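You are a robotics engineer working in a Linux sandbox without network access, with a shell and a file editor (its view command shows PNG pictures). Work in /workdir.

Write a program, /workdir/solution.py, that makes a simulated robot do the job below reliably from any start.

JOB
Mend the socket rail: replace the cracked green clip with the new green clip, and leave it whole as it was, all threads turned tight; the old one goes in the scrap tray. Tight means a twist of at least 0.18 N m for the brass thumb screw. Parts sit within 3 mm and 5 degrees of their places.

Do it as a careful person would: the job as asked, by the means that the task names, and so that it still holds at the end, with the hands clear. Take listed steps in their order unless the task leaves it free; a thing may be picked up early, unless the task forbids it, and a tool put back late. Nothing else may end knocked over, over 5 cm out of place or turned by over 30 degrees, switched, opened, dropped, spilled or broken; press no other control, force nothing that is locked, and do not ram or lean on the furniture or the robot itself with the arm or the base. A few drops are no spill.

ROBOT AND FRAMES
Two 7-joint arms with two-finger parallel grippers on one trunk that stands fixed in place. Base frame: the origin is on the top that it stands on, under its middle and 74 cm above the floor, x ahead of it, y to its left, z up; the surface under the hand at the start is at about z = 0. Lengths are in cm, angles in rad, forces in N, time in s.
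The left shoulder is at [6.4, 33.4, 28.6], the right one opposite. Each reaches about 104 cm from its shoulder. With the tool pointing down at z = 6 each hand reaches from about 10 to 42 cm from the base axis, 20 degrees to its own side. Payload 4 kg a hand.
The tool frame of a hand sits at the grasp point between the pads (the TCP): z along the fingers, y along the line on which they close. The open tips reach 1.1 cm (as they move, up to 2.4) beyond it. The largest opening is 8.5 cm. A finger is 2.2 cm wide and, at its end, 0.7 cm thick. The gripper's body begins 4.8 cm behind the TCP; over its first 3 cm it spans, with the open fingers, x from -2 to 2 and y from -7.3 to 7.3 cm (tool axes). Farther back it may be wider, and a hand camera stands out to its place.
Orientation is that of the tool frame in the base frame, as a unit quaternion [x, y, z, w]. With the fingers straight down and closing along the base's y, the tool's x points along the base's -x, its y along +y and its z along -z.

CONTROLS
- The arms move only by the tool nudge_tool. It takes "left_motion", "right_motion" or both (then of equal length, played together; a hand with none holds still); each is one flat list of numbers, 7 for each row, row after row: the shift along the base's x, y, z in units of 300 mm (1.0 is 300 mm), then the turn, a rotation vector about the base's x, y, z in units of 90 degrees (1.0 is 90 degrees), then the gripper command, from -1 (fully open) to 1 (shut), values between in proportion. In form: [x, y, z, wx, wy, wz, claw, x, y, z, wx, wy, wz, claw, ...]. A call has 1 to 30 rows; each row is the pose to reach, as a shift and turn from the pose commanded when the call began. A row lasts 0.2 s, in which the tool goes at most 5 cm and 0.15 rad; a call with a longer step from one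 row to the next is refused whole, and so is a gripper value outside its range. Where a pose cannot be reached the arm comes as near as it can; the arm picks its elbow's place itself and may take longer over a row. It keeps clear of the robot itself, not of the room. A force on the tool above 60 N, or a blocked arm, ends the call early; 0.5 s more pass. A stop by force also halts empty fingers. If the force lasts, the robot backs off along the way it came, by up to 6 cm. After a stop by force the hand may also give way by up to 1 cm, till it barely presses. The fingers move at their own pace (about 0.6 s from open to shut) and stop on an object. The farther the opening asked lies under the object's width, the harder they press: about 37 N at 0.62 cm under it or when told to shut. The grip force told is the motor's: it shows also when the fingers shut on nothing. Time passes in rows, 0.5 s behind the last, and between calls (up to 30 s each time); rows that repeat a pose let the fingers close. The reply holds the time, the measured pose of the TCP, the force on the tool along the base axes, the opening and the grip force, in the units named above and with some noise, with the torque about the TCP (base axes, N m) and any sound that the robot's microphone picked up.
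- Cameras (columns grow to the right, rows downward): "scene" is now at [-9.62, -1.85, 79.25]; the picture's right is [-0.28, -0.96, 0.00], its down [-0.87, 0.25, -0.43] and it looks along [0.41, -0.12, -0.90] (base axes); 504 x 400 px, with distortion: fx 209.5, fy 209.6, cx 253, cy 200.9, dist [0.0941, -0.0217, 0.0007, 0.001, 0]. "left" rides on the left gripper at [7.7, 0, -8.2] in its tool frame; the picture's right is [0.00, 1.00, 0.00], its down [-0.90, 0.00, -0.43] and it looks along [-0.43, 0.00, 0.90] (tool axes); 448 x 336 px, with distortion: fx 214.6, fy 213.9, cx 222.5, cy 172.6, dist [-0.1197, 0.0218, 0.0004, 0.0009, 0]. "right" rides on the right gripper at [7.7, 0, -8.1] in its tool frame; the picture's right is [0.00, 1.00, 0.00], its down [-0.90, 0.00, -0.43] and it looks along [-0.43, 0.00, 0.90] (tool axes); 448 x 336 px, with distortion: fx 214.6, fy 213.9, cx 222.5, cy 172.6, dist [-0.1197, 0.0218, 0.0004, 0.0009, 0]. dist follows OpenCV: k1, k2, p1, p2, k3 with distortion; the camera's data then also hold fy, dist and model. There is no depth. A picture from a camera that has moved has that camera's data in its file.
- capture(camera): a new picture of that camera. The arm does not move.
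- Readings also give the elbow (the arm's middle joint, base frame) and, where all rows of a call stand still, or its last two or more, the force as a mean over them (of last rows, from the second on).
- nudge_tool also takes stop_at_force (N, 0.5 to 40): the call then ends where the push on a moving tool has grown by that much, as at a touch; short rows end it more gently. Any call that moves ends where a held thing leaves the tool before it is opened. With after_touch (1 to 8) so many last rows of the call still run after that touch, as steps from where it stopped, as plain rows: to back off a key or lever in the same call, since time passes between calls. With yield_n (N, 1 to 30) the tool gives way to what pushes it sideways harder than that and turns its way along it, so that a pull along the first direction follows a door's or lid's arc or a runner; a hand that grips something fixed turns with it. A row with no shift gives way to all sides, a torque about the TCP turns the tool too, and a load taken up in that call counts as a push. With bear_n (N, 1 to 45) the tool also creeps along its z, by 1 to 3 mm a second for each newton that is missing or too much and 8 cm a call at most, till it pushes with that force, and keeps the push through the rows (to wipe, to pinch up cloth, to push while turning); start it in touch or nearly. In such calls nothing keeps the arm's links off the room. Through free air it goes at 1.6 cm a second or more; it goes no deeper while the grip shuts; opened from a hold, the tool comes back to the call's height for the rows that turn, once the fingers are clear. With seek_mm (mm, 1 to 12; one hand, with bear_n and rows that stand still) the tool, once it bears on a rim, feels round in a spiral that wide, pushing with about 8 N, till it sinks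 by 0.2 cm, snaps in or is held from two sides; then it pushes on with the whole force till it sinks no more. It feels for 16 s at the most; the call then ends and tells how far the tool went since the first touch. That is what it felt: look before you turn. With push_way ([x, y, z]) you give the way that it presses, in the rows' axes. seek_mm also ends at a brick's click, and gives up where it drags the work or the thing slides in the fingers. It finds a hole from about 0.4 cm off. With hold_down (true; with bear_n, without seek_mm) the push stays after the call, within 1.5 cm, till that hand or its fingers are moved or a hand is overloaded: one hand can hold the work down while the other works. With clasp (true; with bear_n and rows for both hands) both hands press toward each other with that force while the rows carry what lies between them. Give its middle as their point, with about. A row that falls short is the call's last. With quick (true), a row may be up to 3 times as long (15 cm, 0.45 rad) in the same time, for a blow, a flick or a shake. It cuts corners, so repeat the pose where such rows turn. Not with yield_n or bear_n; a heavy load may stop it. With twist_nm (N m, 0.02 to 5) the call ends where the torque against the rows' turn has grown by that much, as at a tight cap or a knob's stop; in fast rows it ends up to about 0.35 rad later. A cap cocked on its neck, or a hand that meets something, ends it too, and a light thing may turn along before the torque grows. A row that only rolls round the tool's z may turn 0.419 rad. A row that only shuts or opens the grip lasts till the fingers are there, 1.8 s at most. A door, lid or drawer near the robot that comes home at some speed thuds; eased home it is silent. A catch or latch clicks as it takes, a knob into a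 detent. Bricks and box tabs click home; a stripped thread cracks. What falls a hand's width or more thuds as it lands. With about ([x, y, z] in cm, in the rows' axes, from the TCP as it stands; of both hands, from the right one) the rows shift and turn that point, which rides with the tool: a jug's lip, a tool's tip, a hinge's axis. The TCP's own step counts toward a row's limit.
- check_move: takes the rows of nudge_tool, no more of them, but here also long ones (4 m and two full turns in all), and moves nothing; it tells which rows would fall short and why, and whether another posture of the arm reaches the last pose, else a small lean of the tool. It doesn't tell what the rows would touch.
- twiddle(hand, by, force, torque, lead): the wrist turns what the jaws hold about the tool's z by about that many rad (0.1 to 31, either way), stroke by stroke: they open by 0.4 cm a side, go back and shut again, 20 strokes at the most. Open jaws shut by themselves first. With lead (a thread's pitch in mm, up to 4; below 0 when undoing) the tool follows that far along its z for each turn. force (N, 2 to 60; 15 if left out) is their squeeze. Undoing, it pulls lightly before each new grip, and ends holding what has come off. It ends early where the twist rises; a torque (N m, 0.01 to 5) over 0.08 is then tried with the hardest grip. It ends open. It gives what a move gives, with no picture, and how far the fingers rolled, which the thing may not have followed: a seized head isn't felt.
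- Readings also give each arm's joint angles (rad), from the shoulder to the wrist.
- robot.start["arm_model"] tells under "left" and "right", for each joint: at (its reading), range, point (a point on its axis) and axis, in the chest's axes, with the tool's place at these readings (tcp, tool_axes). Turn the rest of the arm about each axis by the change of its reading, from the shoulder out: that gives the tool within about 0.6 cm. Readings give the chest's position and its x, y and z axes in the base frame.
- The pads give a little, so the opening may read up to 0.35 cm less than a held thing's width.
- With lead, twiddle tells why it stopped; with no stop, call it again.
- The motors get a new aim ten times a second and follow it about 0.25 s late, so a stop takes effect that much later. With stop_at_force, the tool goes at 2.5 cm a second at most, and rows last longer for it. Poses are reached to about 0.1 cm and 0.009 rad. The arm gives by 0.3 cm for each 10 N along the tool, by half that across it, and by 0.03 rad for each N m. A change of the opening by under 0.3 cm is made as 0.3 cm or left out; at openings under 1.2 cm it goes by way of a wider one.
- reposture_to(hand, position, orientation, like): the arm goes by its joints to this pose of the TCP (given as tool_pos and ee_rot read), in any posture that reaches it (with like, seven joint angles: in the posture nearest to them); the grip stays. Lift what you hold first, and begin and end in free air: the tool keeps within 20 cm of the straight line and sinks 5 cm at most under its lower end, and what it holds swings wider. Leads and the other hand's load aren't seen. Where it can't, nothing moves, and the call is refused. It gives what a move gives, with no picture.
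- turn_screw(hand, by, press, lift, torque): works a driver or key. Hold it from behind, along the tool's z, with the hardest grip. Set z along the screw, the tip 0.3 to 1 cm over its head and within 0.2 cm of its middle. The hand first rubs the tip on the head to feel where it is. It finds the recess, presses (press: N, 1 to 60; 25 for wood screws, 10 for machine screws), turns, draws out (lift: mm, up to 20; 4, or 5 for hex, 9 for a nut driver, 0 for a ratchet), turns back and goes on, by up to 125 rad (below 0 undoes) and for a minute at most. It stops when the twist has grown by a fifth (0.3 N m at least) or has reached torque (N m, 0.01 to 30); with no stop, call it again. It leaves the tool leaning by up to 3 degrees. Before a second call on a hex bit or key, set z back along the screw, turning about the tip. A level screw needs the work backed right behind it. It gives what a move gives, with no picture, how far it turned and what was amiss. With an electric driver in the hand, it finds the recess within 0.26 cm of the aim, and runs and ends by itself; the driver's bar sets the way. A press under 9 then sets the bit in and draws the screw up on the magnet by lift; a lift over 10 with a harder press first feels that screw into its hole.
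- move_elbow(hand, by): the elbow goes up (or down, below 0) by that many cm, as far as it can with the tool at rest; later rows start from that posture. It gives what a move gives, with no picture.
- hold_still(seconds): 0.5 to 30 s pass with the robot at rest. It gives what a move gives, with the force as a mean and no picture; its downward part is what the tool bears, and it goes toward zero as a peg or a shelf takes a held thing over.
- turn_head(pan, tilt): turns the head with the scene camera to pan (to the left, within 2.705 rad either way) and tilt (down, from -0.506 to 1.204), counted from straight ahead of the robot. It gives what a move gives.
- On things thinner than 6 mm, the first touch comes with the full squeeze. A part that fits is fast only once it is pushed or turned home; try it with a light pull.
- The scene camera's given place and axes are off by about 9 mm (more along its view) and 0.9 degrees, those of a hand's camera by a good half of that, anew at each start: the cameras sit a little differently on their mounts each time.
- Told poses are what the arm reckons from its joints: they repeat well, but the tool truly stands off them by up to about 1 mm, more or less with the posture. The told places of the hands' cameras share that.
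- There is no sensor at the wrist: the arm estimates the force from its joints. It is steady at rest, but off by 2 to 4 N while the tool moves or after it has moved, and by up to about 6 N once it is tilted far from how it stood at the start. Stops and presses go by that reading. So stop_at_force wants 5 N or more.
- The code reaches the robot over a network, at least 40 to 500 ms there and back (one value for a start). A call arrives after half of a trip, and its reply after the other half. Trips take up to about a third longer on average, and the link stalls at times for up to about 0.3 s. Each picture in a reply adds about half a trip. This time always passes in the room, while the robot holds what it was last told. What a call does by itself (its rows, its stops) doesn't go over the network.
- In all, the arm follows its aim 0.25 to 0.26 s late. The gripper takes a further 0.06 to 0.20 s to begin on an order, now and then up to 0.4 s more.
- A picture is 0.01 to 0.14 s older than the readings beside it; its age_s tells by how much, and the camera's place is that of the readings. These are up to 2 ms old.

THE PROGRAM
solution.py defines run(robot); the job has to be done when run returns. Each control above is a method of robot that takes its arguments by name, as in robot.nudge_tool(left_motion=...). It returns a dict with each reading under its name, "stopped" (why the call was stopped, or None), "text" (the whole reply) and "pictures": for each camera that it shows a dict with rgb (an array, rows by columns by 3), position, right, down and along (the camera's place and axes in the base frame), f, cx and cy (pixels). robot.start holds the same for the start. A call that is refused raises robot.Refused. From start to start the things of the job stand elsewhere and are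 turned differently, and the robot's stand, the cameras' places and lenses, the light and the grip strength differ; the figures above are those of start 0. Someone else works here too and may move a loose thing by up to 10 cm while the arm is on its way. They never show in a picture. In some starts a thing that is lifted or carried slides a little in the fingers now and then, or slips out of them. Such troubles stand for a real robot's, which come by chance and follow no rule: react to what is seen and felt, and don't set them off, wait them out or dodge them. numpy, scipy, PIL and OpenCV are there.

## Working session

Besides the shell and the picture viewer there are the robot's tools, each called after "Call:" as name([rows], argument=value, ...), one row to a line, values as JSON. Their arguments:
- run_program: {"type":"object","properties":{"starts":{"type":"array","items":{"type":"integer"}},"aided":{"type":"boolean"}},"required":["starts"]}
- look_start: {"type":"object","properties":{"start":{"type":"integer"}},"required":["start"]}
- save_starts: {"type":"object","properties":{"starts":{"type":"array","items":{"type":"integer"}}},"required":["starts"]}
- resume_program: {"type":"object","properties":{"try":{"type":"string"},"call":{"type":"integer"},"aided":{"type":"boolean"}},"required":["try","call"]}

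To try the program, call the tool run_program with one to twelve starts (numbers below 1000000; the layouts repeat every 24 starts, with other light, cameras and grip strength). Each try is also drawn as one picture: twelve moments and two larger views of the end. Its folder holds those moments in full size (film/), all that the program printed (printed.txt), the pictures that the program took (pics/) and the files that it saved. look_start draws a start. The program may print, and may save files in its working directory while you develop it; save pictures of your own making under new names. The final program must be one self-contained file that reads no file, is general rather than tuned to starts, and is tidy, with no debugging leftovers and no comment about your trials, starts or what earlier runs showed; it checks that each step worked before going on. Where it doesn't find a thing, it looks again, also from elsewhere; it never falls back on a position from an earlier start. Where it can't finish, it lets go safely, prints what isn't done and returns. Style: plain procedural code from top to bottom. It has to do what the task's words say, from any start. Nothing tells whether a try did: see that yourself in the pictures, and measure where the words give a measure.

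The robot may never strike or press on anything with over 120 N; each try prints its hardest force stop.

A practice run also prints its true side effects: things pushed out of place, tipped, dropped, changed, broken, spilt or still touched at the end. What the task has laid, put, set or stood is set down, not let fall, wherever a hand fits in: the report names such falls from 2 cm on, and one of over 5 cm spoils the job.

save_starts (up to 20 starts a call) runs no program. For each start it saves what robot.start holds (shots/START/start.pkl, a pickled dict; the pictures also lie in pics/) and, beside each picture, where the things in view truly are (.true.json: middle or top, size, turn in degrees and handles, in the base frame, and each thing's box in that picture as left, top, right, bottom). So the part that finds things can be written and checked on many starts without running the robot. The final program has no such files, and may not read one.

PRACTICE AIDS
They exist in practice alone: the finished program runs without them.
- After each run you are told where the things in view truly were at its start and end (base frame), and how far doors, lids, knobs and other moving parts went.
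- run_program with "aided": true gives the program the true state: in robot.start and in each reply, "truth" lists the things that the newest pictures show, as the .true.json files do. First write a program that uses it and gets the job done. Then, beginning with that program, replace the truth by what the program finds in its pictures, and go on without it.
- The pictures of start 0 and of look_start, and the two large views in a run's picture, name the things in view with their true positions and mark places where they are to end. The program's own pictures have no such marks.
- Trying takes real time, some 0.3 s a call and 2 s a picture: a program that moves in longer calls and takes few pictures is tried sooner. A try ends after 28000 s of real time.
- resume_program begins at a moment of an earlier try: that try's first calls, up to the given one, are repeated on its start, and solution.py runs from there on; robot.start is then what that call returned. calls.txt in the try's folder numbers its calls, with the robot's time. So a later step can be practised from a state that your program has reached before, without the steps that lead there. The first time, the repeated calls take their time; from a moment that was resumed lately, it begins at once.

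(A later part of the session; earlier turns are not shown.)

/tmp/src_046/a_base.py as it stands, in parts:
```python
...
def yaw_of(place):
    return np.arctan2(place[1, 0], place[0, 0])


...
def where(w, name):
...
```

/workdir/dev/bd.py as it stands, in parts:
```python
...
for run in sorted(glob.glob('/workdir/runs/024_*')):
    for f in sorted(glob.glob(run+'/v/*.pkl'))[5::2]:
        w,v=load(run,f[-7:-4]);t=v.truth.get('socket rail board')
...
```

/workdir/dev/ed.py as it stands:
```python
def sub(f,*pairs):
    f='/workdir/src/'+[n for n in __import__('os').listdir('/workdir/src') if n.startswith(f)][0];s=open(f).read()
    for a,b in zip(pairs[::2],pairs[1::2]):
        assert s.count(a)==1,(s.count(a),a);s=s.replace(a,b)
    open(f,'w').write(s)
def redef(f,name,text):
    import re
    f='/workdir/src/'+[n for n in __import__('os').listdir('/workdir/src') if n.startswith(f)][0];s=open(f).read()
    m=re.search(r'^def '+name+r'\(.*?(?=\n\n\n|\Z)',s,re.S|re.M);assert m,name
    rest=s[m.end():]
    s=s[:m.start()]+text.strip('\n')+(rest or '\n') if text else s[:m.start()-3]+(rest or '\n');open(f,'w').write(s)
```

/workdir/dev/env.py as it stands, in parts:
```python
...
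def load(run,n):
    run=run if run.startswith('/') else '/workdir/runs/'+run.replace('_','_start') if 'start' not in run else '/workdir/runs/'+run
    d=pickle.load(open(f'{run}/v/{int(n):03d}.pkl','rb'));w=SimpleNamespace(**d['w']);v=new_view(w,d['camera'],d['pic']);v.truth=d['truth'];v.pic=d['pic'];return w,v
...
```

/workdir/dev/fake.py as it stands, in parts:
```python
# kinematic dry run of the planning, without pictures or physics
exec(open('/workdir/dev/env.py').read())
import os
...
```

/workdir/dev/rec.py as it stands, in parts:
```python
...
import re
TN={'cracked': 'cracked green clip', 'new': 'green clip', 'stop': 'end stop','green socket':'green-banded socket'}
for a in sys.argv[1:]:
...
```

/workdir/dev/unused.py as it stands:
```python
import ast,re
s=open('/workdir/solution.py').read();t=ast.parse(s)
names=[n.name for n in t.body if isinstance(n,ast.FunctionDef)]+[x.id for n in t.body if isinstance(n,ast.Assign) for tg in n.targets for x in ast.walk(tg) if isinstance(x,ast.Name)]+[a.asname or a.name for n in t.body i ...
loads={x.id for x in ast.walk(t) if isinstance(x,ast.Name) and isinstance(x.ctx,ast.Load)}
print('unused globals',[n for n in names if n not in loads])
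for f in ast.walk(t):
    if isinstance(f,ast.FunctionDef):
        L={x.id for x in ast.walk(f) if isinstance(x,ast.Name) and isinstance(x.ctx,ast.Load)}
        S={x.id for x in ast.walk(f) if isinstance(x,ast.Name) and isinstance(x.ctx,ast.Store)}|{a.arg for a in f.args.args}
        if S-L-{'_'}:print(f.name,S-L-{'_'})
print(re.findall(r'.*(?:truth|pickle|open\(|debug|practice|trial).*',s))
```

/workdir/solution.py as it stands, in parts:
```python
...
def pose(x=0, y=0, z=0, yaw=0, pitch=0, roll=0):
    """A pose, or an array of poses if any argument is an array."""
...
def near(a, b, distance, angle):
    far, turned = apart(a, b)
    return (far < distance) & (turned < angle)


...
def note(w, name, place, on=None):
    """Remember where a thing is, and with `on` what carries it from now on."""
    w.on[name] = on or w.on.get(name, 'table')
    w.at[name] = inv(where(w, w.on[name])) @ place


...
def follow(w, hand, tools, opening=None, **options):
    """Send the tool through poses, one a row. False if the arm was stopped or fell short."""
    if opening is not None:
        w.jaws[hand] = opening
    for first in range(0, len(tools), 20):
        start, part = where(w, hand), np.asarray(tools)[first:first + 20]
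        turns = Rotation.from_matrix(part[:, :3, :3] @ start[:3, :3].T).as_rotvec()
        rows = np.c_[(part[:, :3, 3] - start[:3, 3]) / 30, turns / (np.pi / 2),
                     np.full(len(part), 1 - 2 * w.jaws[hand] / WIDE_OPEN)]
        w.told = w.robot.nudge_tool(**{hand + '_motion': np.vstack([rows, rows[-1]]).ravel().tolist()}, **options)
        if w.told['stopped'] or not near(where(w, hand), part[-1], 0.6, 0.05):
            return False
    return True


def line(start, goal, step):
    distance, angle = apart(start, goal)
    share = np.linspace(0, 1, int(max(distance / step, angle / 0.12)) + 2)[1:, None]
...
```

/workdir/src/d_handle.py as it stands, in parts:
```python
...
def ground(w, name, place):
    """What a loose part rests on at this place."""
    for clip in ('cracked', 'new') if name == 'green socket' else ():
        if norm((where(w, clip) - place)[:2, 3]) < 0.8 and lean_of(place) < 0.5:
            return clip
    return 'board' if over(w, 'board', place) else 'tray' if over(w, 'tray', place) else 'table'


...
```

View /workdir/pics/s529.png

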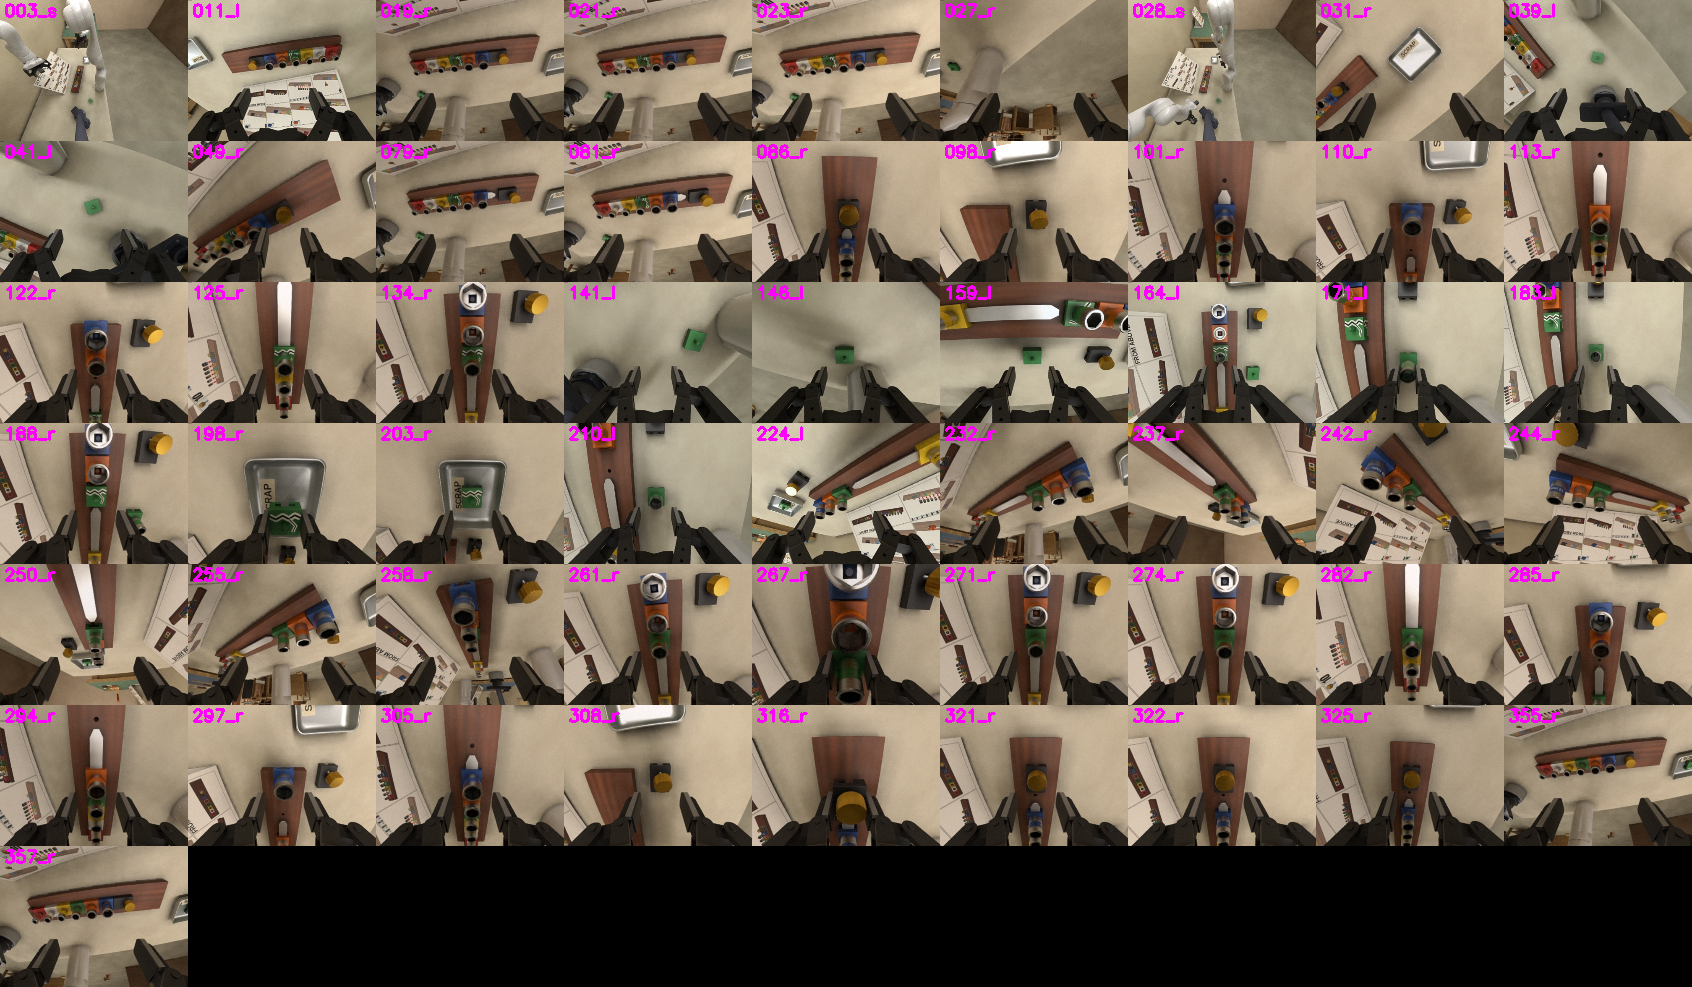

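View /workdir/pics/s547.png

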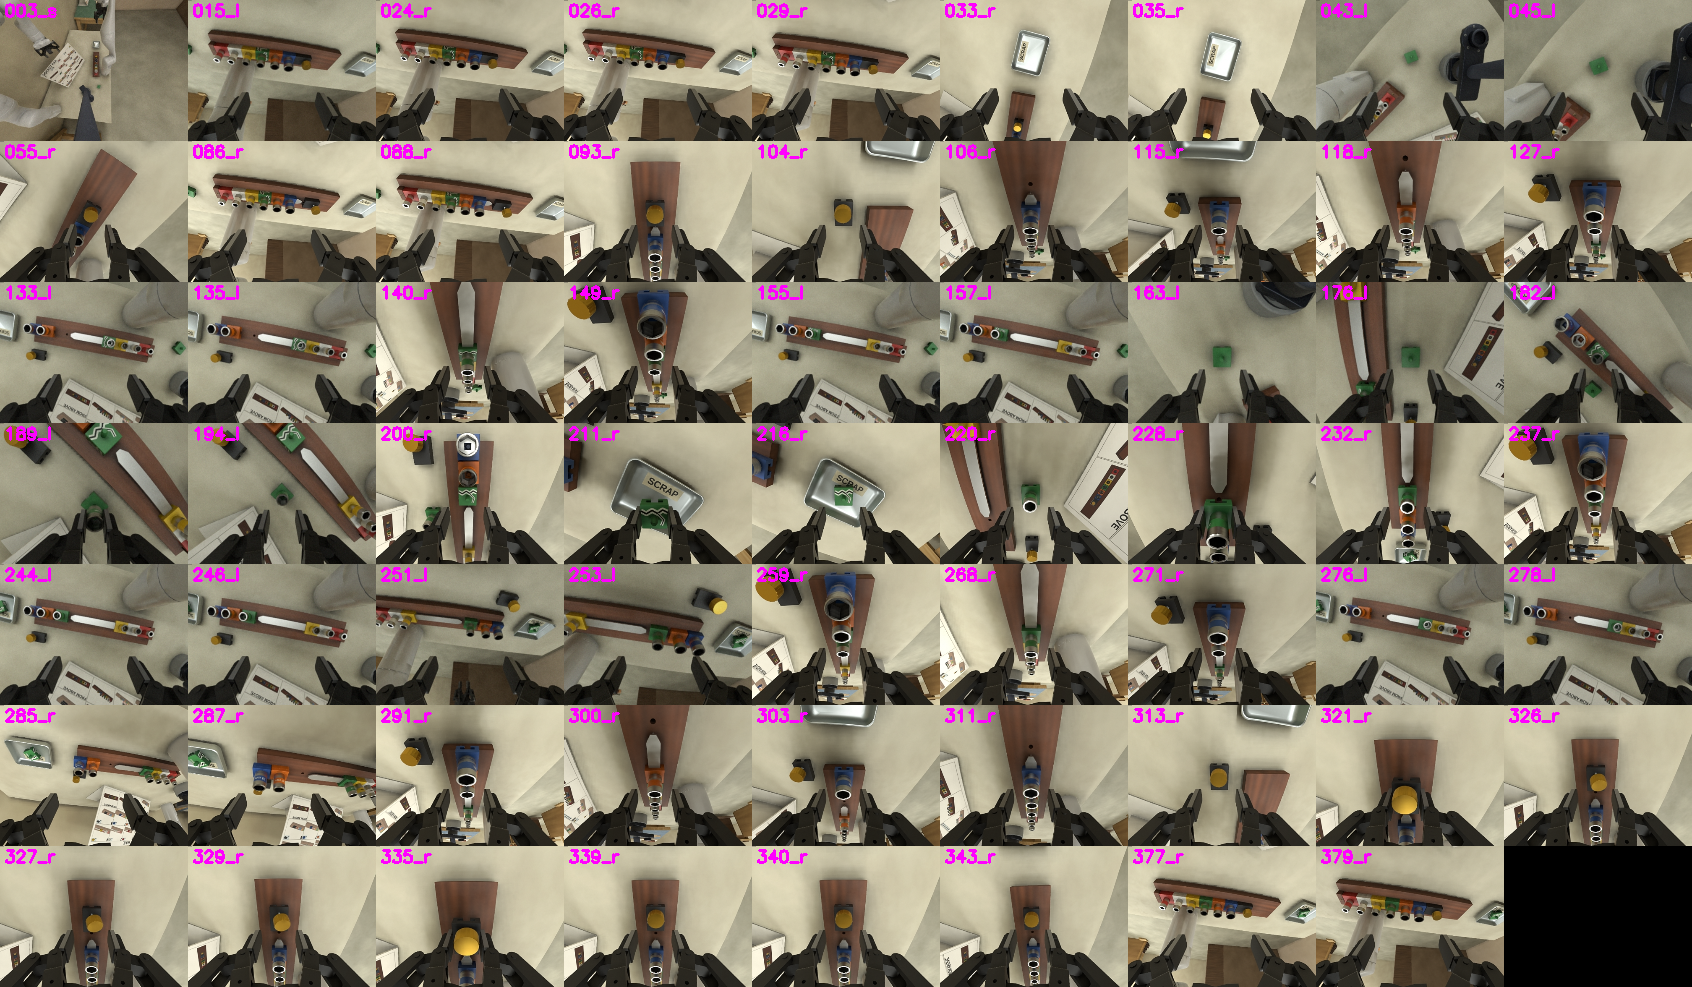

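```bash
cd /workdir && cat > dev/spin.py <<'E'
exec(open('/workdir/dev/env.py').read())
import glob
wr=lambda a:(a+45)%90-45
for a in sys.argv[1:]:
    d='runs/'+a.replace('_','_start');o=[];prev=None;seen=0
    for f in sorted(glob.glob(d+'/v/*.pkl')):
        v=pickle.load(open(f,'rb'));T=v['truth'];w=SimpleNamespace(**v['w'])
        if 'new' not in w.on or 'green socket' not in w.on:continue
        e=lambda n,t:('%+.1f'%wr(T[t]['yaw']-np.degrees(yaw_of(where(w,n))))) if t in T else '?'
        s=T.get('green-banded socket');off=np.round(np.array(s['centre'][:2])-where(w,'green socket')[:2,3],2) if s else ''
        x='%s[s%s c%s n%s]'%(w.on['green socket'][0]+(w.on['new'][0] if w.on['green socket']=='new' else ''),e('green socket','green-banded socket'),e('cracked','cracked green clip'),e('new','green clip'))
        if w.on['green socket']=='cracked':prev=x+str(off)
        elif s and seen<6:o.append(x);seen+=1
    print(a,prev,*o)
E
python dev/spin.py 030_360 030_361 030_362 030_363 030_369 030_370 030_372 030_373 030_375 030_376 030_380 045_516 046_372 046_500 046_516 047_115 047_516; python - <<'E'
from PIL import Image
ims=[Image.open('/workdir/runs/048_start529/pics/%s.png'%n) for n in ('188_right','146_left','159_left','203_right')]
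cr=[(170,0,280,210),(170,110,280,220),(170,110,280,220),(170,110,280,220)]
S=Image.new('RGB',(1320,630))
for k,(im,c) in enumerate(zip(ims,cr)):
    x=im.crop(c);S.paste(x.resize((x.width*3,x.height*3),Image.BICUBIC),(330*k,0))
S.save('/workdir/pics/a.png')
E
```

```text
030_360 c[s+5.0 c+4.0 n+0.2][ 0.09 -0.08] l[s+5.1 c+4.0 n+0.2] l[s+5.1 c+4.0 n+0.2] nt[s+4.1 c+3.8 n+0.1] nt[s+4.4 c+3.9 n+0.3] nt[s+4.4 c-0.2 n+0.3] nt[s+4.4 c-0.3 n+0.3]
030_361 c[s+1.0 c-0.0 n-0.2][ 0.27 -0.12] l[s+0.7 c-0.0 n-0.2] l[s+0.7 c-0.0 n-0.2] nt[s+0.4 c-0.3 n-0.6] nt[s+0.2 c-0.1 n-0.8] nt[s+0.2 c-1.2 n-0.8] nt[s+0.2 c+0.0 n-0.8]
030_362 c[s+0.6 c+1.6 n+0.1][ 0.08 -0.14] l[s+0.1 c+1.6 n+0.1] l[s+0.1 c+1.6 n+0.1] nt[s+0.2 c+1.4 n+0.2] nt[s+0.4 c+2.5 n+0.4] nt[s+0.4 c-0.9 n+0.4] nt[s+0.4 c-0.1 n+0.4]
030_363 c[s-0.6 c-0.6 n+0.4][-0.14 -0.05] l[s-0.4 c-0.6 n+0.4] l[s-0.4 c-0.6 n+0.4] nt[s-0.5 c-0.8 n+0.6] nt[s-0.2 c-0.6 n+0.8] nt[s-0.2 c+0.4 n+0.8] nt[s-0.2 c-0.1 n+0.8]
030_369 c[s-1.0 c-0.0 n+0.6][ 0.02 -0.  ] l[s-1.1 c-0.0 n+0.6] l[s-1.1 c-0.0 n+0.6] nt[s-0.9 c-0.1 n+0.3] nt[s-1.3 c-0.1 n-0.1] nt[s-1.3 c-0.0 n-0.1] nt[s-1.3 c-0.5 n-0.1]
030_370 c[s-1.0 c-1.0 n+0.2][ 0.08 -0.04] r[s-0.5 c-1.0 n+0.2] r[s-0.5 c-1.0 n+0.2] nt[s-1.5 c-1.3 n+0.4] nt[s-1.1 c-1.3 n+0.9] nt[s-1.1 c+0.1 n+0.9] nt[s-1.1 c-0.7 n+0.9]
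030_372 c[s+0.7 c+0.7 n+0.2][-0.03 -0.03] l[s+0.3 c+0.7 n+0.2] l[s+0.3 c+0.7 n+0.2] nt[s+0.4 c+0.9 n+3.5] nt[s-2.5 c+0.8 n+0.6] nt[s-2.5 c+0.3 n+0.6] nt[s-2.5 c-0.3 n+0.6]
030_373 c[s-0.5 c-0.5 n+0.0][0.02 0.11] r[s-0.3 c-0.5 n+0.0] r[s-0.3 c-0.5 n+0.0] nt[s-0.1 c-0.2 n-0.2] nt[s+0.2 c-0.3 n+0.1] nt[s+0.2 c+0.5 n+0.1] nt[s+0.2 c+0.8 n+0.1]
030_375 c[s-3.8 c-2.8 n+0.4][-0.01 -0.08] r[s-3.4 c-2.8 n+0.4] r[s-3.4 c-2.8 n+0.4] nt[s-2.9 c-2.9 n-0.0] nt[s-2.0 c-2.9 n+0.8] nt[s-2.0 c+0.1 n+0.8] nt[s-2.0 c+0.1 n+0.8]
030_376 c[s-1.0 c-1.0 n+0.2][-0.06 -0.07] l[s-0.8 c-1.0 n+0.2] l[s-0.8 c-1.0 n+0.2] nt[s-1.4 c-1.2 n+0.6] nt[s-1.6 c-1.2 n+0.3] nt[s-1.6 c+0.7 n+0.3] nt[s-1.6 c+0.9 n+0.3]
030_380 c[s+0.4 c+0.4 n+0.6][0.11 0.06] l[s+0.0 c+0.4 n+0.6] l[s+0.0 c+0.4 n+0.6] nt[s+0.2 c+0.4 n+0.5] nt[s+0.2 c+0.4 n+0.6] nt[s+0.2 c+0.3 n+0.6] nt[s+0.2 c+0.0 n+0.6]
045_516 c[s+0.9 c+0.9 n+0.1][-0.01 -0.15] l[s+0.2 c+0.9 n+0.1] l[s+0.2 c+0.9 n+0.1] nt[s+0.7 c+0.4 n-0.1] nt[s+1.2 c+0.7 n+0.3] nt[s+1.2 c+0.3 n+0.3] nt[s+1.2 c-0.5 n+0.3]
046_372 c[s+1.1 c+1.1 n+0.2][ 0.08 -0.08] l[s+1.4 c+1.1 n+0.2] l[s+1.4 c+1.1 n+0.2] nt[s+1.3 c+1.1 n+0.4] nt[s+2.1 c+1.1 n+1.1] nt[s+2.1 c-0.2 n+1.1] nt[s+2.1 c-0.1 n+1.1]
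046_500 c[s+1.8 c+1.8 n-0.4][-0.02  0.03] l[s+1.8 c+1.8 n-0.4] l[s+1.8 c+1.8 n-0.4] nt[s+1.4 c+1.8 n-0.4] nt[s+1.6 c+1.8 n-0.2] nt[s+1.6 c+0.2 n-0.2] nt[s+1.6 c+0.0 n-0.2]
046_516 c[s+1.5 c+1.5 n+0.1][-0.01 -0.08] l[s+2.4 c+1.5 n+0.1] l[s+2.4 c+1.5 n+0.1] nt[s+1.8 c+1.0 n-0.1] nt[s+2.2 c+1.2 n+0.3] nt[s+2.2 c-0.5 n+0.3] nt[s+2.2 c-0.2 n+0.3]
047_115 c[s-1.2 c-0.2 n+0.3][ 0.02 -0.16] l[s-0.5 c-0.2 n+0.3] l[s-0.5 c-0.2 n+0.3] nt[s-1.0 c-0.0 n+0.1] nt[s-0.8 c-0.0 n+0.4] nt[s-0.8 c+0.4 n+0.4] nt[s-0.8 c-0.1 n+0.4]
047_516 c[s-0.3 c-0.3 n-0.6][ 0.02 -0.08] l[s+0.2 c-0.3 n-0.6] l[s+0.2 c-0.3 n-0.6] nt[s+0.2 c-0.9 n+0.3] nt[s-0.2 c-0.6 n-0.0] nt[s-0.2 c-0.2 n-0.0] nt[s-0.2 c-0.2 n-0.0]
```

View /workdir/pics/a.png

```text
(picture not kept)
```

```bash
cd /workdir && python - <<'E'
import sys; sys.path.insert(0,'dev')
from ed import *
sub('d',"""        return False
    note(w, name, place, on)
    return True
""","""        return False
    if name == 'cracked' and near(place, around, 0.8, 0.2):  # its broken outline cannot tell so slight a turn
        place = pose(*place[:3, 3], yaw_of(around))
    note(w, name, place, on)
    return True
""")
E
cat src/[a-e]_*.py > solution.py && python -m py_compile solution.py && awk 'length>120' solution.py; python dev/unused.py; cp solution.py dev/solution_050.py; diff dev/solution_048.py solution.py; OMP_NUM_THREADS=1 python dev/fake.py 3 | cut -c1-80
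```

```text
unused globals []
[]
771a772,773
>     if name == 'cracked' and near(place, around, 0.8, 0.2):  # its broken outline cannot tell so slight a turn
>         place = pose(*place[:3, 3], yaw_of(around))
3 The socket rail is mended.
    [46. 56.] -147 scr:R180/0 sto:R180/0 (z4>18,-9) blu:R-180/9 ora:R180/9 cra:R
```

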